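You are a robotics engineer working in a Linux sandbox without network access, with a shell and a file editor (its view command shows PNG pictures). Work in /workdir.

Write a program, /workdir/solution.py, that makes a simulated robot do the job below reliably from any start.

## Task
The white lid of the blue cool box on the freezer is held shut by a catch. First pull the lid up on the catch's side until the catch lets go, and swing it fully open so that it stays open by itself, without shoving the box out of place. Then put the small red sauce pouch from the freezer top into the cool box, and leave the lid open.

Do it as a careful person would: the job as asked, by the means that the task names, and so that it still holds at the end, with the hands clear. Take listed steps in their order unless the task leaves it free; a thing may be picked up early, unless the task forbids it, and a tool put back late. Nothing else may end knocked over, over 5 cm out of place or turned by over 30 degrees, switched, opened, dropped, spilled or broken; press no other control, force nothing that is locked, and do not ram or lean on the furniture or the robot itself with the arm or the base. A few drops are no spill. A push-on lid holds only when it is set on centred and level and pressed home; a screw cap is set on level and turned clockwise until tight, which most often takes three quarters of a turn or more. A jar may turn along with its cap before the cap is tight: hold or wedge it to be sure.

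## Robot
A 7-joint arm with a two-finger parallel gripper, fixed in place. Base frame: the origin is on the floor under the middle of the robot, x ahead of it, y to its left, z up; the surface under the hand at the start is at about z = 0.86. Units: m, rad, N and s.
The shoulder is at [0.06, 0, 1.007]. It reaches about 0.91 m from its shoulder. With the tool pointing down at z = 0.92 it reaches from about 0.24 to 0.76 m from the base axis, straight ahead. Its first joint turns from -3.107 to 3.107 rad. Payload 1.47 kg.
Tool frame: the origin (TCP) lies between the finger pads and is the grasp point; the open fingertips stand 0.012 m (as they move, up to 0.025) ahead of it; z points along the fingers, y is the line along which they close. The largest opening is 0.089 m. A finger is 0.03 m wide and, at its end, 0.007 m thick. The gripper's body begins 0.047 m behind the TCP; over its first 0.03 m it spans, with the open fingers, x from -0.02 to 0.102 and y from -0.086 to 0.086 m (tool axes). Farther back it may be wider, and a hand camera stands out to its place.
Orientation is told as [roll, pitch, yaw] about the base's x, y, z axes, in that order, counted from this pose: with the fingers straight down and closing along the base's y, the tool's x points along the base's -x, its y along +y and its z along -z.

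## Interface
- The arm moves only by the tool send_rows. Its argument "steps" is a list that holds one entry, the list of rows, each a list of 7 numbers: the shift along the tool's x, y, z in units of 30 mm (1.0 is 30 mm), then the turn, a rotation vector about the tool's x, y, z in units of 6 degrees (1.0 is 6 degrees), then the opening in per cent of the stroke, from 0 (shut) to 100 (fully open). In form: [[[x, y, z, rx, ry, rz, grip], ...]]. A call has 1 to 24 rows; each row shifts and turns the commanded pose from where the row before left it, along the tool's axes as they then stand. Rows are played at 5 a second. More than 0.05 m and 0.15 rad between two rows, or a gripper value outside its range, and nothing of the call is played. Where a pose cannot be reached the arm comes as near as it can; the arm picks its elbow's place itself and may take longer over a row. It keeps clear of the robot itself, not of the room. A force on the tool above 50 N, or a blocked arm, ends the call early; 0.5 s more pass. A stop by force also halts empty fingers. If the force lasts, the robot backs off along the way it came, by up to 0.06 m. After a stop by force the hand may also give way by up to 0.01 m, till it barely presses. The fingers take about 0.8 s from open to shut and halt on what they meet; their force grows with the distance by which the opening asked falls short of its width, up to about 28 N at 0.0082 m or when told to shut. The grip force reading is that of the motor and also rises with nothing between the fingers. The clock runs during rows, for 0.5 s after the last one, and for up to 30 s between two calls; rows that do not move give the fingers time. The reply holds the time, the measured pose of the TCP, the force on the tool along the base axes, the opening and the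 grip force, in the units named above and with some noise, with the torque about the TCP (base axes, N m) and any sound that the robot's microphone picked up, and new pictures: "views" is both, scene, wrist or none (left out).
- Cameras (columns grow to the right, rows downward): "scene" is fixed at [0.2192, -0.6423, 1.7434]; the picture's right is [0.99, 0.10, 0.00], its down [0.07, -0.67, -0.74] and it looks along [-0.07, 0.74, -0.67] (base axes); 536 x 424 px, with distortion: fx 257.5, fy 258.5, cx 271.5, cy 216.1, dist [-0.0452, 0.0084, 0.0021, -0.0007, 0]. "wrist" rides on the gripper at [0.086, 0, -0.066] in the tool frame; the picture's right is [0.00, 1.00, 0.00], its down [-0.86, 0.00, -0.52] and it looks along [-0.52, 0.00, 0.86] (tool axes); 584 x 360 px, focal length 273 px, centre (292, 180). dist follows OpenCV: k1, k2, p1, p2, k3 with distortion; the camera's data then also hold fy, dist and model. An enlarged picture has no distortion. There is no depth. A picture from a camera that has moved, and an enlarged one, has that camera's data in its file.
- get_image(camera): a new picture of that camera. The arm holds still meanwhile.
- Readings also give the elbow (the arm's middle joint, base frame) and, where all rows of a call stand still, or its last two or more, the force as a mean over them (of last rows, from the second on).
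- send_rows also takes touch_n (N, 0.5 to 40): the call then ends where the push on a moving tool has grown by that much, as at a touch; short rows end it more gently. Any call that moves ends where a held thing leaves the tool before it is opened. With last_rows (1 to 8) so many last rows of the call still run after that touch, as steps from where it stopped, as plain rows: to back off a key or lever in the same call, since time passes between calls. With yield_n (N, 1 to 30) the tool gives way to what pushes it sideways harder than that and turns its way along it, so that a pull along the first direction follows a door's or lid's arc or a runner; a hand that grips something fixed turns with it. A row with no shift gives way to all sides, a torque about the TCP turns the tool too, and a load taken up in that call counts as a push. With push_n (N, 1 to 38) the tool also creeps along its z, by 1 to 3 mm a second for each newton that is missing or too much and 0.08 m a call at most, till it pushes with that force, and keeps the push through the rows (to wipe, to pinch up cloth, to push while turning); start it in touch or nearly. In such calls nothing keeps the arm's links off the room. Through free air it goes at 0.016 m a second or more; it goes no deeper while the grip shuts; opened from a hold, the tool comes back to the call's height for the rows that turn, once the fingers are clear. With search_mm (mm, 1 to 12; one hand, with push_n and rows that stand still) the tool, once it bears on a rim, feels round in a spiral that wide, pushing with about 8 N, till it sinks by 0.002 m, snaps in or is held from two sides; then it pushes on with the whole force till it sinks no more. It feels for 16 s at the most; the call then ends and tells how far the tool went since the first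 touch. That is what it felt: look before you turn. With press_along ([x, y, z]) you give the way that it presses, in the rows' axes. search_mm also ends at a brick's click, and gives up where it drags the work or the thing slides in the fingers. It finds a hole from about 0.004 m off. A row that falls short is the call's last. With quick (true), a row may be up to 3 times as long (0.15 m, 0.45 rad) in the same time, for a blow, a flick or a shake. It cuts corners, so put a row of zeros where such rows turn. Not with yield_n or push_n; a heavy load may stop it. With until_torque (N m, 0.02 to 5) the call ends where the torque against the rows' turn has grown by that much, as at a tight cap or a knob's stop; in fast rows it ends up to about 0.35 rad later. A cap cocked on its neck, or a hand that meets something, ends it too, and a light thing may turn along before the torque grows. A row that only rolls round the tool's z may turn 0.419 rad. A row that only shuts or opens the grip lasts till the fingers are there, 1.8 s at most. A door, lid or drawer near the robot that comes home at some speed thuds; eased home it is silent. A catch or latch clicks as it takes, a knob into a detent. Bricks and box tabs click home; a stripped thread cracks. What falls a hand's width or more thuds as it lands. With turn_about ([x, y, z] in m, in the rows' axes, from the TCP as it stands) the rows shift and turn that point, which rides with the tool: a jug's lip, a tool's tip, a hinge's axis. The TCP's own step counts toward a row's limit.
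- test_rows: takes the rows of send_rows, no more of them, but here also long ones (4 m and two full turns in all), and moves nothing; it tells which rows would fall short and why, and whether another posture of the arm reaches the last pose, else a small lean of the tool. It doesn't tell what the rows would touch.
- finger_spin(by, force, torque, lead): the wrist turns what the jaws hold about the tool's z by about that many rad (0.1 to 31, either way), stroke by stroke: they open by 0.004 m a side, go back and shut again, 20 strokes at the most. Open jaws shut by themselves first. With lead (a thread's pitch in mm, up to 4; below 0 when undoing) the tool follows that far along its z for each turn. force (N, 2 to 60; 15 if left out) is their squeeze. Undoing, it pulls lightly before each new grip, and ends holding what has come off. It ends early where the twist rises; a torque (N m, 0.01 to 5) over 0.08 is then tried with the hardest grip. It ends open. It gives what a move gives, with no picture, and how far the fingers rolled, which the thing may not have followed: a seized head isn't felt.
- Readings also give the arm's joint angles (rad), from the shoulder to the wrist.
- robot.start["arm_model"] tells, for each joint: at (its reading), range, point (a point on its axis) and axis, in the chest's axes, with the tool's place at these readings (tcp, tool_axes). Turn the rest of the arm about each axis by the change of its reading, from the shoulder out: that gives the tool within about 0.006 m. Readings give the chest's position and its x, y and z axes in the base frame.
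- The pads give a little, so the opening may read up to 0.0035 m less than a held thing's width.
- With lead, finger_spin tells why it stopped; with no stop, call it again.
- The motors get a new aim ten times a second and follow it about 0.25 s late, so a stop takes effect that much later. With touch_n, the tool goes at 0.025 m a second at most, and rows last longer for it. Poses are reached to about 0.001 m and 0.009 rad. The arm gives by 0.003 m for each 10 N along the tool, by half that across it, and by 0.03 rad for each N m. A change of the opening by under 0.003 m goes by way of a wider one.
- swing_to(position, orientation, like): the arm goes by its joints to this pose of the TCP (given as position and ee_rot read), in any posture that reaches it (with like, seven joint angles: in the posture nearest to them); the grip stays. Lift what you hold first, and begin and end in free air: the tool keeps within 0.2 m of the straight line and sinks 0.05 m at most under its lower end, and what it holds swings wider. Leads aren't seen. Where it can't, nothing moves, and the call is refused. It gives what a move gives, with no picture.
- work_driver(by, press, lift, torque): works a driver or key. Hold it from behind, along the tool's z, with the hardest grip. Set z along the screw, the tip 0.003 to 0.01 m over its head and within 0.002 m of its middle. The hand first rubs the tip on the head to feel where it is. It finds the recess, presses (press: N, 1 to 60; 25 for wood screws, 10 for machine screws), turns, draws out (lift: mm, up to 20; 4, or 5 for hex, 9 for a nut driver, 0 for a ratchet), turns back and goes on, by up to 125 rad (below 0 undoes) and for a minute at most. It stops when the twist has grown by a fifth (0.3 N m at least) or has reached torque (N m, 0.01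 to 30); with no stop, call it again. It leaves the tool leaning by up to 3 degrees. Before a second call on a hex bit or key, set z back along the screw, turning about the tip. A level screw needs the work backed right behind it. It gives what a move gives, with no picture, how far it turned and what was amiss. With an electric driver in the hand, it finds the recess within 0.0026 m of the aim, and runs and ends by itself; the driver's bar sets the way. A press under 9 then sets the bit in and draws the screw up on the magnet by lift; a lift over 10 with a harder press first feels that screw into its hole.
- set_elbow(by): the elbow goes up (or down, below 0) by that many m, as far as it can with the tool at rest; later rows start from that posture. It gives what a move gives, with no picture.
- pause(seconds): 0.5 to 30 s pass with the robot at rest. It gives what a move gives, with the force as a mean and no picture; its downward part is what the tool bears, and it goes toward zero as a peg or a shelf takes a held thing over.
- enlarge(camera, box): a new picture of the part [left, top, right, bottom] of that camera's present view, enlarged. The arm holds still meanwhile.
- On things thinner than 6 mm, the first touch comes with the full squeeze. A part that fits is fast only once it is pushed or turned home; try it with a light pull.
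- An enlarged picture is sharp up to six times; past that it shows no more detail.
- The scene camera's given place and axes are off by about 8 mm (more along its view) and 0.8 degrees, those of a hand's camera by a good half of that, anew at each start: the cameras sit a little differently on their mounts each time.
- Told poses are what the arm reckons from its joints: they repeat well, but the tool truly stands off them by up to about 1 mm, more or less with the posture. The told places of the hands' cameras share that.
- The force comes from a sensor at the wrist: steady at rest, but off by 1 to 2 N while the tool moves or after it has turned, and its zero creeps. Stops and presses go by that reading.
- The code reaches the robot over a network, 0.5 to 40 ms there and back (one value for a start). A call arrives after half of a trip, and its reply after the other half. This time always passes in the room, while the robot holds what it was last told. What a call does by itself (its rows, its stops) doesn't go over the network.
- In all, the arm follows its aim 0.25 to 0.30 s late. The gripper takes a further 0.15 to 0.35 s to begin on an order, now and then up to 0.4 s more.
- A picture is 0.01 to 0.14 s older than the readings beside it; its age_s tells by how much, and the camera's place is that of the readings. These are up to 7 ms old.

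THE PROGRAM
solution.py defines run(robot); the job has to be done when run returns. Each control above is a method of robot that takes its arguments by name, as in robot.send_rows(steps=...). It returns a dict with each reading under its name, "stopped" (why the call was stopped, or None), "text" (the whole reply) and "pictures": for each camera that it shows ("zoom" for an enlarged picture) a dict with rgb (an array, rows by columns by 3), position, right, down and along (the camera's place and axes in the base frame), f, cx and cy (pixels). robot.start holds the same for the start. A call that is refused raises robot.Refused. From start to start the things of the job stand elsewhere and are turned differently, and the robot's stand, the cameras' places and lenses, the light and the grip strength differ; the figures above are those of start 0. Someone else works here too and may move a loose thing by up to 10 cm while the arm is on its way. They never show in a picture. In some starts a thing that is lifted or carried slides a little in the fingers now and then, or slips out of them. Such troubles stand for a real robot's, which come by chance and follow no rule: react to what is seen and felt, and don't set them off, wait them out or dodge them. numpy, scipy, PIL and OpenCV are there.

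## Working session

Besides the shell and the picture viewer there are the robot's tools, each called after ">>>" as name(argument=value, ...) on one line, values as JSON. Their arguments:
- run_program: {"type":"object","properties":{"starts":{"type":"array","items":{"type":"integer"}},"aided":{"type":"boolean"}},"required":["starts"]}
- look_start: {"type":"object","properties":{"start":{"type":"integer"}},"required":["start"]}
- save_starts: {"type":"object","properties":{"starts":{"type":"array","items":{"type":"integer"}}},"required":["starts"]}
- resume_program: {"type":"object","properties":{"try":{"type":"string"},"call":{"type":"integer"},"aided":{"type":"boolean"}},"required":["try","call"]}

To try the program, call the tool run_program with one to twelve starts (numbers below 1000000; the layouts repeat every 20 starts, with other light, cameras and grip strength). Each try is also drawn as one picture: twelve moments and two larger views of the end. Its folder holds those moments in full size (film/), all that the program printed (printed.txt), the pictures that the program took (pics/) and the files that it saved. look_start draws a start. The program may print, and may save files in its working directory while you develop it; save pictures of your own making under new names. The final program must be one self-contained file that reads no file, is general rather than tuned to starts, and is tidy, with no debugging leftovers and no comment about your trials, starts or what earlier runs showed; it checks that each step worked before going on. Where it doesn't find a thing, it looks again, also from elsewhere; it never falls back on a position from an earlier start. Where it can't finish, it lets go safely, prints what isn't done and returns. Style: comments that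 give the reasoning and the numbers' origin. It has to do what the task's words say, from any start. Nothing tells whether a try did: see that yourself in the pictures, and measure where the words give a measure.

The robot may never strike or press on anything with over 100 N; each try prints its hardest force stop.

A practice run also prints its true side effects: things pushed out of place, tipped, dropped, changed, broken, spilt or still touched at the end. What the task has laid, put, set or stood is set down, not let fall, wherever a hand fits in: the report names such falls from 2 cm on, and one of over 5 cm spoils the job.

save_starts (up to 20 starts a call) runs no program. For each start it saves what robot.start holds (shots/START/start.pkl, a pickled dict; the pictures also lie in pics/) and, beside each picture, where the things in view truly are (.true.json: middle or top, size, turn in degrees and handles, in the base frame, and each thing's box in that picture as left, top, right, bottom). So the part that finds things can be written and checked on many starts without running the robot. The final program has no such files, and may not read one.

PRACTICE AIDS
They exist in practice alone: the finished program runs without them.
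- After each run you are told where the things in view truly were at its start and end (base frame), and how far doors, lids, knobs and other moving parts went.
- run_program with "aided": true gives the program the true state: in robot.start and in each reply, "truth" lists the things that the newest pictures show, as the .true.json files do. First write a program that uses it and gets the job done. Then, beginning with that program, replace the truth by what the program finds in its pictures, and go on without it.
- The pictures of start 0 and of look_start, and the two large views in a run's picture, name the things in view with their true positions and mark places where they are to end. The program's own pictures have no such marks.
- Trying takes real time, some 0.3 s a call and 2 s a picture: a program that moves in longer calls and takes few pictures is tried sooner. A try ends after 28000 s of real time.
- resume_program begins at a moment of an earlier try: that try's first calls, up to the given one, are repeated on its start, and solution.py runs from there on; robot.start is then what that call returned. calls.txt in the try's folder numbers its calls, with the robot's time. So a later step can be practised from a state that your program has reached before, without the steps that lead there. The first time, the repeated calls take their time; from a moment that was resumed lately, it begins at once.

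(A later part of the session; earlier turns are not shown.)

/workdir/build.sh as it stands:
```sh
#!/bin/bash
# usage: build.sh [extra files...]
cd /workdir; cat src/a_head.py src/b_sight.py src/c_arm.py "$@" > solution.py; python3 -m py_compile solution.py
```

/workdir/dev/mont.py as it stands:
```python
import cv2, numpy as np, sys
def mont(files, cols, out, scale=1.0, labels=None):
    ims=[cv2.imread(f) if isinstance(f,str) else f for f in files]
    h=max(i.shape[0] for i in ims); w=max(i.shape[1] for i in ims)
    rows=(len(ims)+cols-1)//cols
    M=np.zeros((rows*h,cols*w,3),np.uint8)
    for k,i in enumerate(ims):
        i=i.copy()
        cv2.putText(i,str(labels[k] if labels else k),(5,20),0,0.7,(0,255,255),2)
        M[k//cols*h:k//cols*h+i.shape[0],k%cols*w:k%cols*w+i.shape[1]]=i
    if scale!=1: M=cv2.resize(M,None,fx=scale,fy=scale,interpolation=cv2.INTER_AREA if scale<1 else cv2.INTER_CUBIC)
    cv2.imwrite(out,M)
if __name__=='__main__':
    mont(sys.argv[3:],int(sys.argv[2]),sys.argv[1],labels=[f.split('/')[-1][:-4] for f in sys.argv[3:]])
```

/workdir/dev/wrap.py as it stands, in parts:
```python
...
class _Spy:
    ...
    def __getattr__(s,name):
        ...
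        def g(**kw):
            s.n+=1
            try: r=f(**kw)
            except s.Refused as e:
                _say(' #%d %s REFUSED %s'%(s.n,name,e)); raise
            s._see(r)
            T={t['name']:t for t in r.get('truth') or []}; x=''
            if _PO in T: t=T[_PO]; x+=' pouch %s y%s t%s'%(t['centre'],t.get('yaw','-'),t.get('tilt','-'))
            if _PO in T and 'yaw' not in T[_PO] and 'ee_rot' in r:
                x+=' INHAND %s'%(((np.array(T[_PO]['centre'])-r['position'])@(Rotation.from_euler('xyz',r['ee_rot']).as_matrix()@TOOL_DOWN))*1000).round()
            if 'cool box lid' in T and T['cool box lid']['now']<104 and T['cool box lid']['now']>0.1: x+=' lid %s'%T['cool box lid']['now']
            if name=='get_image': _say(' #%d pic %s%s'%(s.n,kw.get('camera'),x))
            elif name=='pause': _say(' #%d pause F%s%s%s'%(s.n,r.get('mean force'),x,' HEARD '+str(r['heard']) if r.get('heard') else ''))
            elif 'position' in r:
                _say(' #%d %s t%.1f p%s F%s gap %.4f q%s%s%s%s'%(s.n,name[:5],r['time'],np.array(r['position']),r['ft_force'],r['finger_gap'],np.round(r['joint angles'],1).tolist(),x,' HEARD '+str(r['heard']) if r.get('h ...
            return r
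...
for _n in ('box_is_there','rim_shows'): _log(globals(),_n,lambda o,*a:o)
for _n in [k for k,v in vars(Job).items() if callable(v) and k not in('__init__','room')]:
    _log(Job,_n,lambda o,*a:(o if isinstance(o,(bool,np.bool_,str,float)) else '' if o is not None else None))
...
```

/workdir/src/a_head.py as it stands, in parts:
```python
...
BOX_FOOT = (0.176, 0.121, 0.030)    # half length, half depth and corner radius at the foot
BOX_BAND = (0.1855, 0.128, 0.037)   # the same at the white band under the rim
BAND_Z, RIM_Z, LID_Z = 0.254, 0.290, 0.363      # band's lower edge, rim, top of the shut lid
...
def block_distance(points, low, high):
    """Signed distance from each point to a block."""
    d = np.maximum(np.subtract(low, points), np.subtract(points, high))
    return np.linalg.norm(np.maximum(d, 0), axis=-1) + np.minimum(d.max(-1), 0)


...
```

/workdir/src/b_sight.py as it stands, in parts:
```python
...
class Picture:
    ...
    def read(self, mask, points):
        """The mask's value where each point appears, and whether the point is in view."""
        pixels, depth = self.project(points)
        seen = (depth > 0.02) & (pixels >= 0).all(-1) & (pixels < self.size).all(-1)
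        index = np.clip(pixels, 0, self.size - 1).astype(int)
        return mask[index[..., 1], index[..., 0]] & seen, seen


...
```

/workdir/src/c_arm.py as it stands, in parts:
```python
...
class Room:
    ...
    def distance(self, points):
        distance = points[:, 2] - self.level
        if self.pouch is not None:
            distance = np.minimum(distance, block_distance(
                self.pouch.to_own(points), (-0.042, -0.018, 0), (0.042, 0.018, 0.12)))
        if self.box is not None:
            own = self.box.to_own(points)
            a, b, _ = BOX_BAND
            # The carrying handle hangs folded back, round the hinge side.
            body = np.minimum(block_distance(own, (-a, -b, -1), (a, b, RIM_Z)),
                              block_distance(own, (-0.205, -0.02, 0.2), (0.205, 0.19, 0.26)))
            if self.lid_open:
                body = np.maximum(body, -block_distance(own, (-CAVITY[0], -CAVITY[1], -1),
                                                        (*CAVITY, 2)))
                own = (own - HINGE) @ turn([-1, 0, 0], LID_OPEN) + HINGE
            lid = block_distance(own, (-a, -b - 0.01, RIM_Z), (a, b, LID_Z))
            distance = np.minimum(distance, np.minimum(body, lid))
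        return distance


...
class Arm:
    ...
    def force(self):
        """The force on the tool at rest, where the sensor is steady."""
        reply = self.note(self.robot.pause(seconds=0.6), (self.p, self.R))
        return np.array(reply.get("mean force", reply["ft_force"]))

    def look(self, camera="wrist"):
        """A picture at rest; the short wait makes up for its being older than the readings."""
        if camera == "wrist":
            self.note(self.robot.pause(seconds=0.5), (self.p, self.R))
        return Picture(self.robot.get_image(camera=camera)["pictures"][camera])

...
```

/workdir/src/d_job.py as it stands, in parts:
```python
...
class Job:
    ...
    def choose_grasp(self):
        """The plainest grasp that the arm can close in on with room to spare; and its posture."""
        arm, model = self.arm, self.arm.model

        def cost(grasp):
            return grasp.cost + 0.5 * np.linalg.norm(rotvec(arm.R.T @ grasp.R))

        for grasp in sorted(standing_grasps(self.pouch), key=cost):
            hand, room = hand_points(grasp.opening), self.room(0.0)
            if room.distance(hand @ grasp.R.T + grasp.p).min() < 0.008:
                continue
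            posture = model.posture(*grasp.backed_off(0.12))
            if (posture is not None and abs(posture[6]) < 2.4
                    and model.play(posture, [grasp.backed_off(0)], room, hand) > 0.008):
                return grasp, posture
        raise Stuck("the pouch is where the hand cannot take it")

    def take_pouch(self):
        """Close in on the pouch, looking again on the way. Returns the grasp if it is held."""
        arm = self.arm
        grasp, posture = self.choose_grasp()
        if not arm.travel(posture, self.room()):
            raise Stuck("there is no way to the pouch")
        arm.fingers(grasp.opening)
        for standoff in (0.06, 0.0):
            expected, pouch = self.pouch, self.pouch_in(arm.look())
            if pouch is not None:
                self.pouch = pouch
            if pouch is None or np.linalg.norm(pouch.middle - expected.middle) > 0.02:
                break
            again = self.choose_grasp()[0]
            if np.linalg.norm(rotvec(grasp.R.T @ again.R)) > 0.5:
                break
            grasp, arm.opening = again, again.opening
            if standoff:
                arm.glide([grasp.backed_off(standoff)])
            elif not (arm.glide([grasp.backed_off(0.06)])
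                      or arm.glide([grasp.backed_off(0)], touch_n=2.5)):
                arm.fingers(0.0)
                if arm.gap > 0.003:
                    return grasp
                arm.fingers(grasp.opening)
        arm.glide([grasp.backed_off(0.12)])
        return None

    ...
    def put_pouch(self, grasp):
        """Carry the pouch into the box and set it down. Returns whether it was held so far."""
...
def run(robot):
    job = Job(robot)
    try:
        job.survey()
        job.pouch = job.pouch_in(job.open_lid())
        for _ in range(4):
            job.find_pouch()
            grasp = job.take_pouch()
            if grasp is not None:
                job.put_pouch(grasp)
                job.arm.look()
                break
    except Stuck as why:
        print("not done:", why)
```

>>> run_program(starts=[0,1,16], aided=true)

```text
start 0: the program ran to its end; ended at 109 s after 74 calls; force stops 0; side effects: none; picture: runs/010_start0/film.png
truly, at the start (base frame, m): cool box lid middle [0.506, 0.277, 1.187], turned to -0.0 degrees (shut 0.0, open 105.0); small chilli sauce pouch middle [0.522, 0.095, 0.92], turned -163.0 degrees; cool box middle [0.508, 0.278, 1.005], turned 0.0 degrees
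truly, at the end (base frame, m): cool box lid middle [0.505, 0.475, 1.268], turned to 105.0 degrees (shut 0.0, open 105.0); small chilli sauce pouch middle [0.468, 0.304, 0.947]; cool box middle [0.508, 0.277, 1.005], turned 0.0 degrees; cool box handle middle [0.504, 0.413, 1.085], turned to -96.0 degrees (shut -96.0, open 96.0)
truly, parts that move: cool box lid turns from 0 (shut) to 105 (open) degrees: -0 at the start, -0 to 105 on the way, 105 at the end; cool box handle turns from -96 (shut) to 96 (open) degrees: -96 at the start, -96 to -96 on the way, -96 at the end; left freezer lid turns from 0 (shut) to 56 (open) degrees: -0 at the start, -0 to -0 on the way, -0 at the end; left chest thermostat dial turns from 0 (shut) to 180 (open) degrees: 90 at the start, 90 to 90 on the way, 90 at the end

start 1: the program ran to its end; ended at 131 s after 94 calls; force stops 0; side effects: none; picture: runs/010_start1/film.png
truly, at the start (base frame, m): cool box lid middle [0.518, -0.127, 1.187], turned to -0.0 degrees (shut 0.0, open 105.0); small chilli sauce pouch middle [0.239, -0.514, 0.92], turned -45.0 degrees; cool box middle [0.52, -0.127, 1.005], turned -45.0 degrees; cool box handle middle [0.613, -0.029, 1.085], turned to -96.0 degrees (shut -96.0, open 96.0)
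truly, at the end (base frame, m): cool box lid middle [0.658, 0.014, 1.268], turned to 105.0 degrees (shut 0.0, open 105.0); small chilli sauce pouch middle [0.508, -0.111, 0.947]; cool box middle [0.519, -0.128, 1.005], turned -45.0 degrees; cool box handle middle [0.613, -0.029, 1.085], turned to -96.0 degrees (shut -96.0, open 96.0)
truly, parts that move: cool box lid turns from 0 (shut) to 105 (open) degrees: -0 at the start, -0 to 105 on the way, 105 at the end; cool box handle turns from -96 (shut) to 96 (open) degrees: -96 at the start, -96 to -96 on the way, -96 at the end; left carton flap turns from 0 (shut) to 190 (open) degrees: 234.1 at the start, 234.1 to 234.1 on the way, 234.1 at the end; left freezer lid turns from 0 (shut) to 56 (open) degrees: -0 at the start, -0 to -0 on the way, -0 at the end

start 16: the program ran to its end; ended at 106 s after 68 calls; force stops 0; side effects: none; picture: runs/010_start16/film.png
truly, at the start (base frame, m): cool box lid middle [0.506, 0.327, 1.187], turned to -0.0 degrees (shut 0.0, open 105.0); small chilli sauce pouch middle [0.499, 0.127, 0.92], turned -133.0 degrees; cool box middle [0.508, 0.328, 1.005], turned 0.0 degrees
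truly, at the end (base frame, m): cool box lid middle [0.505, 0.525, 1.268], turned to 105.0 degrees (shut 0.0, open 105.0); small chilli sauce pouch middle [0.5, 0.345, 0.947]; cool box middle [0.508, 0.327, 1.005], turned 0.0 degrees; cool box handle middle [0.504, 0.463, 1.085], turned to -96.0 degrees (shut -96.0, open 96.0)
truly, parts that move: cool box lid turns from 0 (shut) to 105 (open) degrees: -0 at the start, -0 to 105 on the way, 105 at the end; cool box handle turns from -96 (shut) to 96 (open) degrees: -96 at the start, -96 to -96 on the way, -96 at the end; left chest thermostat dial turns from 0 (shut) to 180 (open) degrees: 90 at the start, 90 to 90 on the way, 90 at the end; left freezer lid turns from 0 (shut) to 56 (open) degrees: -0 at the start, -0 to -0 on the way, -0 at the end
```

```bash
cd /workdir; cat > dev/lg.sh <<'E'
#!/bin/bash
# lg.sh run from-pattern : compact log
grep -A400 "$2" /workdir/runs/$1/log.txt | grep -vE ' pic | pause F[^H]*$' | sed -E 's/ q\[[^]]*\]//; s/ t[0-9]+\.[0-9] p/ p/; s/send_ //; s/ y- t-//; s/  +/ /g' | cut -c1-${3:-190}
E
chmod +x dev/lg.sh; for s in 0 16; do echo == $s; dev/lg.sh 010_start$s find_pouch; done;  echo == 1; dev/lg.sh 010_start1 open_lid
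```

```text
== 0
>> find_pouch (0.1s) None
>> choose_grasp (0.0s) 
 #41 swing p[0.429 0.039 1.258] F[0.8, 1.0, 1.5] gap 0.0888 pouch [0.522, 0.095, 0.92] y-163.0 t0
 #42 swing p[0.548 0.052 1.057] F[1.0, 1.2, 1.5] gap 0.0888 pouch [0.522, 0.095, 0.92] y-163.0 t0
 #43 p[0.547 0.052 1.057] F[0.8, 1.1, 1.8] gap 0.0353 pouch [0.522, 0.095, 0.92] y-163.0 t0
>> fit_pouch (0.0s) [0.525 0.094] 19.7 ERR [ 3.4 -0.9 2.7] lying False miss 1.3 n=1
>> pouch_in (0.0s) 
>> choose_grasp (0.0s) 
 #46 p[0.534 0.071 1.003] F[0.8, 0.7, 1.8] gap 0.0501 pouch [0.522, 0.095, 0.92] y-163.0 t0
>> fit_pouch (0.0s) [0.525 0.094] 19.6 ERR [ 3. -1.5 2.6] lying False miss 1.6 n=1
>> pouch_in (0.0s) 
>> choose_grasp (0.0s) 
 #49 p[0.534 0.07 1.003] F[1.0, 1.0, 1.7] gap 0.0501 pouch [0.522, 0.095, 0.92] y-163.0 t0
 #50 p[0.525 0.094 0.948] F[-0.7, 0.0, 0.2] gap 0.0501 pouch [0.522, 0.095, 0.92] y-163.0 t0
 #51 p[0.525 0.093 0.948] F[0.0, -0.2, 0.6] gap 0.0048 pouch [0.521, 0.097, 0.92] INHAND [-2. 7. 28.]
>> take_pouch (0.3s) 
>> outward (0.0s) 
>> plan_carry (0.0s) 
 #52 p[0.533 0.071 1.003] F[-0.4, -0.3, -1.6] gap 0.0048 pouch [0.528, 0.076, 0.971] INHAND [-3. 7. 32.]
 #53 pause F[-0.48, -0.21, -1.46] pouch [0.528, 0.076, 0.972] INHAND [-3. 7. 31.]
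 #55 p[0.533 0.029 1.018] F[-0.4, -0.2, -1.6] gap 0.0053 pouch [0.528, 0.033, 0.987] INHAND [-3. 7. 31.]
 #56 pause F[-0.32, -0.24, -1.32] pouch [0.528, 0.033, 0.987] INHAND [-3. 7. 31.]
 #58 p[0.489 0.028 1.292] F[0.2, -1.2, -1.1] gap 0.0048 pouch [0.495, 0.025, 1.261] INHAND [-3. 6. 31.]
 #59 pause F[0.24, -1.01, -1.14] pouch [0.495, 0.025, 1.261] INHAND [-3. 6. 32.]
 #61 p[0.487 0.278 1.293] F[0.2, -1.2, -0.8] gap 0.0048 pouch [0.494, 0.274, 1.262] INHAND [-3. 7. 31.]
 #62 pause F[0.26, -0.99, -0.67] pouch [0.494, 0.275, 1.26] INHAND [-3. 6. 33.]
 #64 p[0.488 0.278 1.149] F[0.3, -0.5, -0.5] gap 0.0045 pouch [0.488, 0.271, 1.117] INHAND [-3. 6. 32.]
 #65 pause F[0.37, -0.48, -0.66] pouch [0.488, 0.272, 1.117] INHAND [-3. 5. 32.]
 #67 p[0.488 0.277 1.027] F[0.5, -0.3, -0.5] gap 0.0031 pouch [0.488, 0.271, 0.995] INHAND [-3. 6. 32.]
 #68 pause F[0.47, -0.27, -0.68] pouch [0.488, 0.271, 0.995] INHAND [-3. 6. 32.]
 #70 p[0.488 0.278 0.979] F[-0.5, 0.6, -0.1] gap 0.0031 pouch [0.488, 0.272, 0.947] INHAND [-3. 5. 32.] STOP stopped in row 19: the force on the tool changed by as much as was asked; the com
 #71 p[0.488 0.278 0.979] F[-0.1, 0.2, -0.3] gap 0.0400 pouch [0.484, 0.273, 0.946] INHAND [-6. 2. 33.]
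 #72 p[0.487 0.279 1.293] F[-0.3, -0.8, -0.4] gap 0.0400 pouch [0.468, 0.304, 0.947] INHAND [-77. -31. 337.]
>> put_pouch (0.3s) True
 #73 pause F[-0.13, -0.88, -0.2] pouch [0.468, 0.304, 0.947] INHAND [-76. -31. 337.]
== 16
>> find_pouch (0.1s) None
>> choose_grasp (0.0s) 
 #39 swing p[0.512 0.094 1.166] F[0.2, -0.3, 0.1] gap 0.0888 pouch [0.499, 0.127, 0.92] y-133.0 t0
 #40 swing p[0.483 0.067 1.139] F[0.5, -0.9, -0.1] gap 0.0888 pouch [0.499, 0.127, 0.92] y-133.0 t0
 #41 swing p[0.489 0.09 1.063] F[0.0, -0.1, 0.6] gap 0.0888 pouch [0.499, 0.127, 0.92] y-133.0 t0
 #42 p[0.489 0.09 1.062] F[0.2, -0.4, 0.3] gap 0.0499 pouch [0.499, 0.127, 0.92] y-133.0 t0
>> fit_pouch (0.1s) [0.501 0.122] 48.7 ERR [ 2.3 -4.8 1.7] lying False miss 2.7 n=1
>> pouch_in (0.1s) 
>> choose_grasp (0.0s) 
 #45 p[0.497 0.105 1.005] F[0.5, -0.5, 0.3] gap 0.0499 pouch [0.499, 0.127, 0.92] y-133.0 t0
>> fit_pouch (0.1s) [0.501 0.121] 50.3 ERR [ 2.5 -5.7 3.3] lying False miss 1.4 n=1
>> pouch_in (0.1s) 
>> choose_grasp (0.0s) 
 #48 p[0.498 0.104 1.005] F[0.3, -0.2, 0.2] gap 0.0499 pouch [0.499, 0.127, 0.92] y-133.0 t0
 #49 p[0.501 0.121 0.948] F[0.1, 0.2, 0.0] gap 0.0499 pouch [0.499, 0.127, 0.92] y-133.0 t0
 #50 p[0.501 0.121 0.948] F[0.4, 0.0, 0.0] gap 0.0043 pouch [0.501, 0.125, 0.921] INHAND [-4. 1. 27.]
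>> take_pouch (0.3s) 
>> outward (0.0s) 
>> plan_carry (0.0s) 
 #51 p[0.498 0.104 1.006] F[0.2, 0.0, -1.8] gap 0.0041 pouch [0.497, 0.109, 0.979] INHAND [-4. 0. 27.]
 #52 pause F[0.04, 0.06, -1.66] pouch [0.497, 0.109, 0.979] INHAND [-4. 0. 26.]
 #54 p[0.498 0.079 1.018] F[0.1, 0.1, -1.5] gap 0.0041 pouch [0.497, 0.084, 0.991] INHAND [-4. -0. 27.]
 #55 pause F[0.05, 0.17, -1.52] pouch [0.498, 0.084, 0.991] INHAND [-3. 1. 27.]
 #57 p[0.49 0.079 1.293] F[0.3, -0.1, -1.7] gap 0.0031 pouch [0.498, 0.081, 1.268] INHAND [-4. 3. 26.]
 #58 pause F[-0.1, 0.03, -1.47] pouch [0.498, 0.081, 1.268] INHAND [-4. 3. 26.]
 #60 p[0.489 0.355 1.293] F[0.1, -0.1, -1.4] gap 0.0031 pouch [0.498, 0.357, 1.267] INHAND [-4. 3. 27.]
 #61 pause F[-0.06, -0.12, -1.34] pouch [0.498, 0.356, 1.267] INHAND [-4. 3. 27.]
 #63 p[0.49 0.354 1.028] F[-0.1, 0.1, -1.3] gap 0.0029 pouch [0.495, 0.353, 1.001] INHAND [-3. 3. 27.]
 #64 p[0.489 0.354 0.975] F[0.2, 0.0, -0.2] gap 0.0029 pouch [0.495, 0.352, 0.948] INHAND [-3. 4. 27.] STOP stopped in row 20: the force on the tool changed by as much as was asked; the comm
 #65 p[0.489 0.354 0.975] F[0.2, -0.3, -0.2] gap 0.0401 pouch [0.499, 0.346, 0.947] INHAND [-3. 12. 28.]
 #66 p[0.491 0.354 1.292] F[0.0, 0.1, 0.5] gap 0.0401 pouch [0.5, 0.345, 0.947] INHAND [-151. 21. 310.]
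>> put_pouch (0.2s) False
 #67 pause F[0.07, -0.06, -0.02] pouch [0.5, 0.345, 0.947] INHAND [-151. 21. 310.]
== 1
>> open_lid (0.3s) 
>> pouch_in (0.0s) None
 #36 p[ 0.224 -0.379 1.261] F[1.2, -0.9, -0.9] gap 0.0889 pouch [0.239, -0.514, 0.92] y-45.0 t0
>> places_to_look (0.0s) 
>> pouch_in (0.0s) None
>> outward (0.0s) 
 #38 swing p[ 0.294 -0.357 1.194] F[0.1, -0.2, 0.3] gap 0.0889 pouch [0.239, -0.514, 0.92] y-45.0 t0
 #39 swing p[ 0.326 -0.352 1.165] F[-0.5, 0.4, 0.3] gap 0.0889 pouch [0.239, -0.514, 0.92] y-45.0 t0
 #40 swing p[ 0.362 -0.355 1.198] F[-0.5, -0.3, 0.1] gap 0.0889 pouch [0.239, -0.514, 0.92] y-45.0 t0
>> fit_pouch (0.1s) [ 0.241 -0.52 ] -41.0 ERR [ 2.1 -5.7 4. ] lying False miss 3.0 n=1
>> pouch_in (0.1s) 
>> outward (0.0s) 
 #43 swing p[ 0.253 -0.559 1.198] F[-0.5, -0.3, 0.1] gap 0.0889 pouch [0.239, -0.514, 0.92] y-45.0 t0
>> fit_pouch (0.1s) [ 0.238 -0.521] -42.8 ERR [-0.7 -7.5 2.2] lying False miss 1.0 n=1
>> pouch_in (0.1s) 
>> find_pouch (0.2s) None
>> choose_grasp (0.0s) 
 #46 swing p[ 0.238 -0.521 1.068] F[-1.3, 0.0, 0.4] gap 0.0889 pouch [0.239, -0.514, 0.92] y-45.0 t0
 #47 p[ 0.238 -0.521 1.068] F[-0.9, 0.3, 0.5] gap 0.0499 pouch [0.239, -0.514, 0.92] y-45.0 t0
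>> fit_pouch (0.1s) [ 0.245 -0.528] 133.8 ERR [ 5.9 -13.9 -1.2] lying False miss 1.3 n=1
>> pouch_in (0.1s) 
>> choose_grasp (0.0s) 
 #50 p[ 0.245 -0.528 1.008] F[-0.9, 0.1, 0.7] gap 0.0499 pouch [0.239, -0.514, 0.92] y-45.0 t0
>> fit_pouch (0.1s) [ 0.245 -0.529] -47.9 ERR [ 6. -15.3 -2.9] lying False miss 0.5 n=1
>> pouch_in (0.1s) 
>> choose_grasp (0.0s) 
 #53 p[ 0.245 -0.529 1.008] F[-1.1, -0.1, 0.4] gap 0.0499 pouch [0.239, -0.514, 0.92] y-45.0 t0
 #54 p[ 0.245 -0.529 0.948] F[0.3, 0.1, 0.2] gap 0.0499 pouch [0.239, -0.514, 0.92] y-45.0 t0
 #55 p[ 0.245 -0.529 0.948] F[0.5, -0.4, 0.1] gap 0.0027 pouch [0.236, -0.518, 0.922] INHAND [-15. -1. 26.]
 #56 p[ 0.245 -0.53 0.948] F[0.5, 0.2, 0.3] gap 0.0495 pouch [0.239, -0.514, 0.92] INHAND [-16. -6. 28.]
 #57 p[ 0.245 -0.529 1.068] F[0.2, 0.5, -0.1] gap 0.0495 pouch [0.239, -0.514, 0.92] INHAND [-15. -6. 148.]
>> take_pouch (0.3s) None
 #58 p[ 0.245 -0.529 1.068] F[0.4, 0.4, 0.1] gap 0.0889 pouch [0.239, -0.514, 0.92] INHAND [-16. -6. 148.]
>> places_to_look (0.0s) 
>> outward (0.0s) 
 #59 swing p[ 0.258 -0.567 1.199] F[0.9, -0.1, -1.2] gap 0.0885 pouch [0.239, -0.514, 0.92] INHAND [-127. 1. 254.]
 #60 pause F[0.78, -0.13, -0.72] pouch [0.239, -0.514, 0.92] INHAND [-126. 1. 254.]
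>> fit_pouch (0.1s) [ 0.237 -0.522] 139.5 lying False miss 1.3 n=1
>> pouch_in (0.1s) 
>> find_pouch (0.1s) None
>> choose_grasp (0.0s) 
 #62 swing p[ 0.237 -0.521 1.068] F[0.3, 0.1, 0.1] gap 0.0889 pouch [0.239, -0.514, 0.92] INHAND [ -4. -7. 148.]
 #63 p[ 0.237 -0.521 1.068] F[0.2, 0.1, 0.2] gap 0.0495 pouch [0.239, -0.514, 0.92] INHAND [ -3. -7. 148.]
 #64 pause F[0.2, 0.07, 0.18] pouch [0.239, -0.514, 0.92] INHAND [ -3. -7. 148.]
>> fit_pouch (0.1s) [ 0.243 -0.528] 132.0 lying False miss 1.0 n=1
>> pouch_in (0.1s) 
>> choose_grasp (0.0s) 
 #66 p[ 0.242 -0.528 1.008] F[0.3, 0.1, 0.3] gap 0.0495 pouch [0.239, -0.514, 0.92] INHAND [-13. -7. 88.]
 #67 pause F[0.46, 0.19, 0.06] pouch [0.239, -0.514, 0.92] INHAND [-13. -7. 88.]
>> fit_pouch (0.1s) [ 0.24 -0.525] 134.9 lying False miss 0.6 n=1
>> pouch_in (0.1s) 
>> choose_grasp (0.0s) 
 #69 p[ 0.241 -0.525 1.008] F[0.1, 0.2, 0.3] gap 0.0495 pouch [0.239, -0.514, 0.92] INHAND [-9. -7. 88.]
 #70 p[ 0.241 -0.525 0.948] F[-0.1, 0.2, -0.1] gap 0.0495 pouch [0.239, -0.514, 0.92] INHAND [-9. -7. 28.]
 #71 p[ 0.24 -0.525 0.948] F[0.2, 0.5, -0.1] gap 0.0035 pouch [0.236, -0.517, 0.921] INHAND [-9. -2. 27.]
>> take_pouch (0.3s) 
>> outward (0.0s) 
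>> plan_carry (0.0s) 
 #72 p[ 0.24 -0.525 1.007] F[0.0, 0.3, -2.0] gap 0.0035 pouch [0.236, -0.519, 0.98] INHAND [-7. -1. 27.]
 #73 pause F[0.05, 0.49, -1.72] pouch [0.236, -0.519, 0.981] INHAND [-7. -1. 27.]
 #75 p[ 0.24 -0.525 1.017] F[0.3, 0.1, -2.1] gap 0.0039 pouch [0.236, -0.518, 0.99] INHAND [-8. -2. 27.]
 #76 pause F[0.13, 0.18, -1.92] pouch [0.236, -0.518, 0.991] INHAND [-8. -2. 26.]
 #78 p[ 0.337 -0.297 1.293] F[0.5, -0.5, -2.2] gap 0.0031 pouch [0.338, -0.292, 1.265] INHAND [-8. -2. 27.]
 #79 pause F[0.56, 0.05, -1.84] pouch [0.338, -0.292, 1.266] INHAND [-7. -2. 26.]
 #81 p[ 0.511 -0.119 1.292] F[1.0, -0.3, -1.8] gap 0.0031 pouch [0.512, -0.115, 1.264] INHAND [-7. -1. 28.]
 #82 pause F[0.85, -0.13, -2.02] pouch [0.511, -0.115, 1.264] INHAND [-7. -0. 28.]
 #84 p[ 0.51 -0.118 1.15 ] F[0.5, 0.0, -1.1] gap 0.0035 pouch [0.507, -0.113, 1.123] INHAND [-6. -2. 27.]
 #85 pause F[0.21, -0.15, -1.76] pouch [0.507, -0.112, 1.123] INHAND [-7. -2. 26.]
 #87 p[ 0.51 -0.119 1.027] F[0.3, 0.1, -1.6] gap 0.0031 pouch [0.505, -0.113, 1.0] INHAND [-8. -1. 27.]
 #88 pause F[0.19, 0.3, -1.86] pouch [0.505, -0.113, 1.0] INHAND [-8. -1. 27.]
 #90 p[ 0.51 -0.119 0.975] F[0.1, -0.2, 0.3] gap 0.0031 pouch [0.506, -0.112, 0.949] INHAND [-8. -2. 26.] STOP stopped in row 20: the force on the tool changed by as much as was asked; the c
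 #91 p[ 0.51 -0.119 0.974] F[0.2, 0.2, -0.2] gap 0.0402 pouch [0.508, -0.111, 0.947] INHAND [-7. -5. 27.]
 #92 p[ 0.51 -0.119 1.292] F[0.4, -0.8, -0.5] gap 0.0402 pouch [0.508, -0.111, 0.947] INHAND [-69. 30. 337.]
>> put_pouch (0.3s) True
 #93 pause F[0.23, -0.46, -0.05] pouch [0.508, -0.111, 0.947] INHAND [-69. 30. 337.]
```

```bash
cd /workdir; cat > dev/last.sh <<'E'
#!/bin/bash
# last.sh cols scale files...
c=$1; s=$2; shift 2; cd /workdir; python3 dev/mont.py dev/m.png $c "$@"; python3 -c "
import cv2;i=cv2.imread('dev/m.png');cv2.imwrite('dev/m.png',cv2.resize(i,None,fx=$s,fy=$s,interpolation=cv2.INTER_AREA))"
E
chmod +x dev/last.sh; dev/last.sh 3 0.75 $(ls runs/010_start0/pics/*wrist.png | tail -7| sed -n '1p;4p;5p;6p;7p')  $(ls runs/010_start1/pics/*wrist.png | tail -7 | sed -n '1p;4p;6p;7p')
```

```text
(no output)
```

View /workdir/dev/m.png

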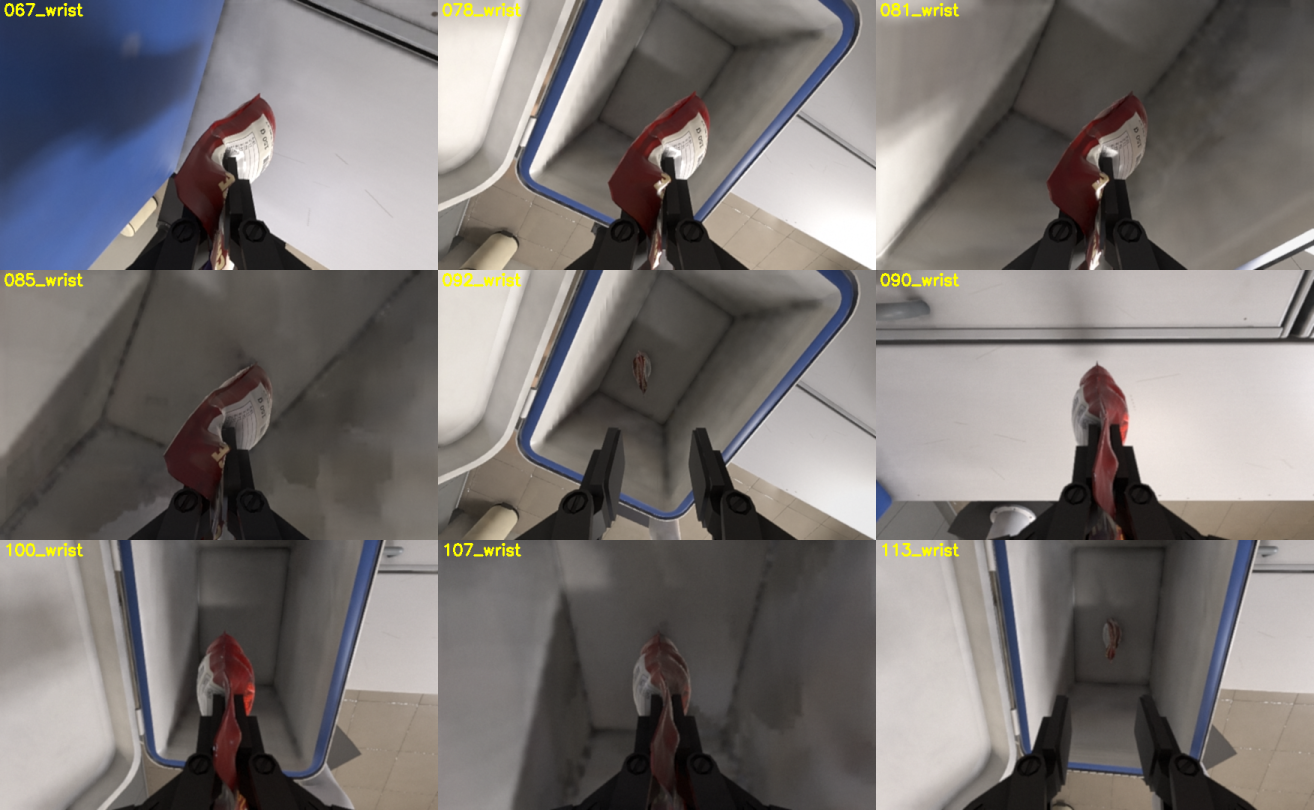

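```bash
cd /workdir; python3 - <<'E'
s=open('src/c_arm.py').read()
s=s.replace('''            a, b, _ = BOX_BAND
            # The carrying handle hangs folded back, round the hinge side.
            body = np.minimum(block_distance(own, (-a, -b, -1), (a, b, RIM_Z)),
                              block_distance(own, (-0.205, -0.02, 0.2), (0.205, 0.19, 0.26)))
''','''            a, b, _ = BOX_BAND
            taper = np.interp(own[:, 2], [0, BAND_Z], [b - BOX_FOOT[1], 0])
            # The carrying handle hangs folded back, round the hinge side.
            body = np.minimum(block_distance(own, (-a, -b, -1), (a, b, RIM_Z)) + taper,
                              block_distance(own, (-0.205, -0.02, 0.2), (0.205, 0.19, 0.26)))
''')
open('src/c_arm.py','w').write(s)
s=open('src/d_job.py').read()
s=s.replace("gap > 0.003","gap > 0.001").replace(".min() < 0.008",".min() < 0.005").replace("room, hand) > 0.008","room, hand) > 0.005")
s=s.replace('''            if grasp is not None:
                job.put_pouch(grasp)
                job.arm.look()
''','''            if grasp is not None and job.put_pouch(grasp):
                job.arm.look()
''')
s=s.replace('''        held = arm.gap > 0.001
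''','''        arm.look(); arm.look("scene"); arm.force(); arm.look()
        held = arm.gap > 0.001
''')
open('src/d_job.py','w').write(s)
s=open('dev/wrap.py').read()
s=s.replace("not in('__init__','room')","not in('__init__','room','outward','places_to_look','pouch_in','choose_grasp')").replace("and 'ee_rot' in r:","and 'ee_rot' in r and r['finger_gap']<0.03:").replace("r['stopped'][:110]","r['stopped'][:60]")
open('dev/wrap.py','w').write(s)
E
./build.sh src/d_job.py dev/wrap.py
```

```text
(no output)
```

>>> run_program(starts=[22,23,24,25,26,27,28,29,30,31], aided=true)

```text
start 22: the program ran to its end; ended at 124 s after 75 calls; force stops 0; side effects: none; picture: runs/011_start22/film.png
truly, at the start (base frame, m): cool box lid middle [0.518, -0.127, 1.187], turned to -0.0 degrees (shut 0.0, open 105.0); small chilli sauce pouch middle [0.3, -0.424, 0.92], turned 171.0 degrees; cool box middle [0.52, -0.127, 1.005], turned -45.0 degrees; cool box handle middle [0.613, -0.029, 1.085], turned to -96.0 degrees (shut -96.0, open 96.0)
truly, at the end (base frame, m): cool box lid middle [0.658, 0.014, 1.268], turned to 105.0 degrees (shut 0.0, open 105.0); small chilli sauce pouch middle [0.506, -0.11, 0.947]; cool box middle [0.519, -0.128, 1.005], turned -45.0 degrees; cool box handle middle [0.613, -0.029, 1.085], turned to -96.0 degrees (shut -96.0, open 96.0)
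truly, parts that move: cool box lid turns from 0 (shut) to 105 (open) degrees: -0 at the start, -0 to 105 on the way, 105 at the end; cool box handle turns from -96 (shut) to 96 (open) degrees: -96 at the start, -96 to -96 on the way, -96 at the end; left carton flap turns from 0 (shut) to 190 (open) degrees: 234.1 at the start, 234.1 to 234.1 on the way, 234.1 at the end; left freezer lid turns from 0 (shut) to 56 (open) degrees: -0 at the start, -0 to -0 on the way, -0 at the end

start 23: the program ran to its end; ended at 111 s after 68 calls; force stops 0; side effects: none; picture: runs/011_start23/film.png
truly, at the start (base frame, m): cool box lid middle [0.456, 0.277, 1.187], turned to -0.0 degrees (shut 0.0, open 105.0); small chilli sauce pouch middle [0.477, -0.276, 0.92], turned -83.0 degrees; cool box middle [0.458, 0.278, 1.005], turned 0.0 degrees; cool box handle middle [0.454, 0.413, 1.085], turned to -96.0 degrees (shut -96.0, open 96.0)
truly, at the end (base frame, m): cool box lid middle [0.455, 0.475, 1.268], turned to 105.0 degrees (shut 0.0, open 105.0); small chilli sauce pouch middle [0.398, 0.299, 0.947]; cool box middle [0.458, 0.277, 1.005], turned 0.0 degrees; cool box handle middle [0.454, 0.413, 1.085], turned to -96.0 degrees (shut -96.0, open 96.0)
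truly, parts that move: cool box lid turns from 0 (shut) to 105 (open) degrees: -0 at the start, -0 to 105 on the way, 105 at the end; cool box handle turns from -96 (shut) to 96 (open) degrees: -96 at the start, -96 to -96 on the way, -96 at the end; left carton flap turns from 0 (shut) to 190 (open) degrees: 234.1 at the start, 234.1 to 234.1 on the way, 234.1 at the end; front carton flap turns from 0 (shut) to 190 (open) degrees: 255.9 at the start, 255.9 to 255.9 on the way, 255.9 at the end

start 24: the program ran to its end; ended at 109 s after 67 calls; force stops 0; side effects: none; picture: runs/011_start24/film.png
truly, at the start (base frame, m): cool box lid middle [0.589, -0.127, 1.187], turned to -0.0 degrees (shut 0.0, open 105.0); small chilli sauce pouch middle [0.338, -0.432, 0.92], turned 49.0 degrees; cool box middle [0.59, -0.127, 1.005], turned -45.0 degrees; cool box handle middle [0.684, -0.029, 1.085], turned to -96.0 degrees (shut -96.0, open 96.0)
truly, at the end (base frame, m): cool box lid middle [0.729, 0.014, 1.268], turned to 105.0 degrees (shut 0.0, open 105.0); small chilli sauce pouch middle [0.58, -0.048, 0.947]; cool box middle [0.59, -0.128, 1.005], turned -45.0 degrees; cool box handle middle [0.684, -0.029, 1.085], turned to -96.0 degrees (shut -96.0, open 96.0)
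truly, parts that move: cool box lid turns from 0 (shut) to 105 (open) degrees: -0 at the start, -0 to 105 on the way, 105 at the end; cool box handle turns from -96 (shut) to 96 (open) degrees: -96 at the start, -96 to -96 on the way, -96 at the end; left carton flap turns from 0 (shut) to 190 (open) degrees: 234.1 at the start, 234.1 to 234.1 on the way, 234.1 at the end; left freezer lid turns from 0 (shut) to 56 (open) degrees: -0 at the start, -0 to -0 on the way, -0 at the end

start 25: the program ran to its end; ended at 111 s after 68 calls; force stops 0; side effects: chilli pouch is still touched; picture: runs/011_start25/film.png
truly, at the start (base frame, m): cool box lid middle [0.456, 0.427, 1.187], turned to -0.0 degrees (shut 0.0, open 105.0); small chilli sauce pouch middle [0.511, 0.252, 0.92], turned 4.0 degrees; cool box middle [0.458, 0.428, 1.005], turned 0.0 degrees
truly, at the end (base frame, m): cool box lid middle [0.455, 0.625, 1.268], turned to 105.0 degrees (shut 0.0, open 105.0); small chilli sauce pouch middle [0.426, 0.442, 1.247]; cool box middle [0.458, 0.427, 1.005], turned 0.0 degrees; cool box handle middle [0.454, 0.563, 1.085], turned to -96.0 degrees (shut -96.0, open 96.0)
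truly, parts that move: cool box lid turns from 0 (shut) to 105 (open) degrees: -0 at the start, -0 to 105 on the way, 105 at the end; cool box handle turns from -96 (shut) to 96 (open) degrees: -96 at the start, -96 to -96 on the way, -96 at the end; left freezer lid turns from 0 (shut) to 56 (open) degrees: -0 at the start, -0 to -0 on the way, -0 at the end; left chest thermostat dial turns from 0 (shut) to 180 (open) degrees: 90 at the start, 90 to 90 on the way, 90 at the end

start 26: the program ran to its end; ended at 132 s after 80 calls; force stops 0; side effects: none; picture: runs/011_start26/film.png
truly, at the start (base frame, m): cool box lid middle [0.553, -0.162, 1.187], turned to -0.0 degrees (shut 0.0, open 105.0); small chilli sauce pouch middle [0.128, -0.397, 0.92], turned 24.0 degrees; cool box middle [0.555, -0.163, 1.005], turned -45.0 degrees; cool box handle middle [0.649, -0.064, 1.085], turned to -96.0 degrees (shut -96.0, open 96.0)
truly, at the end (base frame, m): cool box lid middle [0.693, -0.021, 1.268], turned to 105.0 degrees (shut 0.0, open 105.0); small chilli sauce pouch middle [0.534, -0.104, 0.947]; cool box middle [0.555, -0.163, 1.005], turned -45.0 degrees; cool box handle middle [0.648, -0.065, 1.085], turned to -96.0 degrees (shut -96.0, open 96.0)
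truly, parts that move: cool box lid turns from 0 (shut) to 105 (open) degrees: -0 at the start, -0 to 105 on the way, 105 at the end; cool box handle turns from -96 (shut) to 96 (open) degrees: -96 at the start, -96 to -96 on the way, -96 at the end; left chest thermostat dial turns from 0 (shut) to 180 (open) degrees: 90 at the start, 90 to 90 on the way, 90 at the end

start 27: the program ran to its end; ended at 116 s after 70 calls; force stops 0; side effects: none; picture: runs/011_start27/film.png
truly, at the start (base frame, m): cool box lid middle [0.553, -0.162, 1.187], turned to -0.0 degrees (shut 0.0, open 105.0); small chilli sauce pouch middle [0.402, -0.353, 0.92], turned 101.0 degrees; cool box middle [0.555, -0.163, 1.005], turned -45.0 degrees; cool box handle middle [0.649, -0.064, 1.085], turned to -96.0 degrees (shut -96.0, open 96.0)
truly, at the end (base frame, m): cool box lid middle [0.693, -0.021, 1.268], turned to 105.0 degrees (shut 0.0, open 105.0); small chilli sauce pouch middle [0.542, -0.147, 0.947]; cool box middle [0.555, -0.163, 1.005], turned -45.0 degrees; cool box handle middle [0.648, -0.065, 1.085], turned to -96.0 degrees (shut -96.0, open 96.0)
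truly, parts that move: cool box lid turns from 0 (shut) to 105 (open) degrees: -0 at the start, -0 to 105 on the way, 105 at the end; cool box handle turns from -96 (shut) to 96 (open) degrees: -96 at the start, -96 to -96 on the way, -96 at the end; left freezer lid turns from 0 (shut) to 56 (open) degrees: -0 at the start, -0 to -0 on the way, -0 at the end

start 28: the program ran to its end; ended at 137 s after 89 calls; force stops 0; side effects: none; picture: runs/011_start28/film.png
truly, at the start (base frame, m): cool box lid middle [0.456, 0.227, 1.187], turned to -0.0 degrees (shut 0.0, open 105.0); small chilli sauce pouch middle [0.485, -0.157, 0.92], turned 33.0 degrees; cool box middle [0.458, 0.228, 1.005], turned 0.0 degrees; cool box handle middle [0.454, 0.363, 1.085], turned to -96.0 degrees (shut -96.0, open 96.0)
truly, at the end (base frame, m): cool box lid middle [0.455, 0.425, 1.268], turned to 105.0 degrees (shut 0.0, open 105.0); small chilli sauce pouch middle [0.42, 0.222, 0.947]; cool box middle [0.458, 0.227, 1.005], turned 0.0 degrees; cool box handle middle [0.454, 0.363, 1.085], turned to -96.0 degrees (shut -96.0, open 96.0)
truly, parts that move: cool box lid turns from 0 (shut) to 105 (open) degrees: -0 at the start, -0 to 105 on the way, 105 at the end; cool box handle turns from -96 (shut) to 96 (open) degrees: -96 at the start, -96 to -96 on the way, -96 at the end; left carton flap turns from 0 (shut) to 190 (open) degrees: 234.1 at the start, 234.1 to 234.1 on the way, 234.1 at the end; left freezer lid turns from 0 (shut) to 56 (open) degrees: -0 at the start, -0 to -0 on the way, -0 at the end

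start 29: the program ran to its end; ended at 104 s after 64 calls; force stops 0; side effects: none; picture: runs/011_start29/film.png
truly, at the start (base frame, m): cool box lid middle [0.506, 0.277, 1.187], turned to -0.0 degrees (shut 0.0, open 105.0); small chilli sauce pouch middle [0.575, -0.002, 0.92], turned 67.0 degrees; cool box middle [0.508, 0.278, 1.005], turned 0.0 degrees
truly, at the end (base frame, m): cool box lid middle [0.505, 0.475, 1.268], turned to 105.0 degrees (shut 0.0, open 105.0); small chilli sauce pouch middle [0.49, 0.274, 0.947]; cool box middle [0.508, 0.277, 1.005], turned 0.0 degrees; cool box handle middle [0.504, 0.413, 1.085], turned to -96.0 degrees (shut -96.0, open 96.0)
truly, parts that move: cool box lid turns from 0 (shut) to 105 (open) degrees: -0 at the start, -0 to 105 on the way, 105 at the end; cool box handle turns from -96 (shut) to 96 (open) degrees: -96 at the start, -96 to -96 on the way, -96 at the end; left freezer lid turns from 0 (shut) to 56 (open) degrees: -0 at the start, -0 to -0 on the way, -0 at the end

start 30: the program ran to its end; ended at 103 s after 64 calls; force stops 0; side effects: none; picture: runs/011_start30/film.png
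truly, at the start (base frame, m): cool box lid middle [0.456, 0.277, 1.187], turned to -0.0 degrees (shut 0.0, open 105.0); small chilli sauce pouch middle [0.474, -0.259, 0.92], turned -60.0 degrees; cool box middle [0.458, 0.278, 1.005], turned 0.0 degrees
truly, at the end (base frame, m): cool box lid middle [0.455, 0.475, 1.268], turned to 105.0 degrees (shut 0.0, open 105.0); small chilli sauce pouch middle [0.429, 0.286, 0.947]; cool box middle [0.458, 0.277, 1.005], turned 0.0 degrees; cool box handle middle [0.454, 0.413, 1.085], turned to -96.0 degrees (shut -96.0, open 96.0)
truly, parts that move: cool box lid turns from 0 (shut) to 105 (open) degrees: -0 at the start, -0 to 105 on the way, 105 at the end; cool box handle turns from -96 (shut) to 96 (open) degrees: -96 at the start, -96 to -96 on the way, -96 at the end; left carton flap turns from 0 (shut) to 190 (open) degrees: 234.1 at the start, 234.1 to 234.1 on the way, 234.1 at the end; front carton flap turns from 0 (shut) to 190 (open) degrees: 255.9 at the start, 255.9 to 255.9 on the way, 255.9 at the end; left chest thermostat dial turns from 0 (shut) to 180 (open) degrees: 90 at the start, 90 to 90 on the way, 90 at the end

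start 31: the program ran to its end; ended at 106 s after 64 calls; force stops 0; side effects: none; picture: runs/011_start31/film.png
truly, at the start (base frame, m): cool box lid middle [0.506, 0.277, 1.187], turned to -0.0 degrees (shut 0.0, open 105.0); small chilli sauce pouch middle [0.378, -0.218, 0.92], turned 174.0 degrees; cool box middle [0.508, 0.278, 1.005], turned 0.0 degrees
truly, at the end (base frame, m): cool box lid middle [0.505, 0.475, 1.268], turned to 105.0 degrees (shut 0.0, open 105.0); small chilli sauce pouch middle [0.472, 0.274, 0.947]; cool box middle [0.508, 0.277, 1.005], turned 0.0 degrees; cool box handle middle [0.504, 0.413, 1.085], turned to -96.0 degrees (shut -96.0, open 96.0)
truly, parts that move: cool box lid turns from 0 (shut) to 105 (open) degrees: -0 at the start, -0 to 105 on the way, 105 at the end; cool box handle turns from -96 (shut) to 96 (open) degrees: -96 at the start, -96 to -96 on the way, -96 at the end; left chest thermostat dial turns from 0 (shut) to 180 (open) degrees: 90 at the start, 90 to 90 on the way, 90 at the end
```

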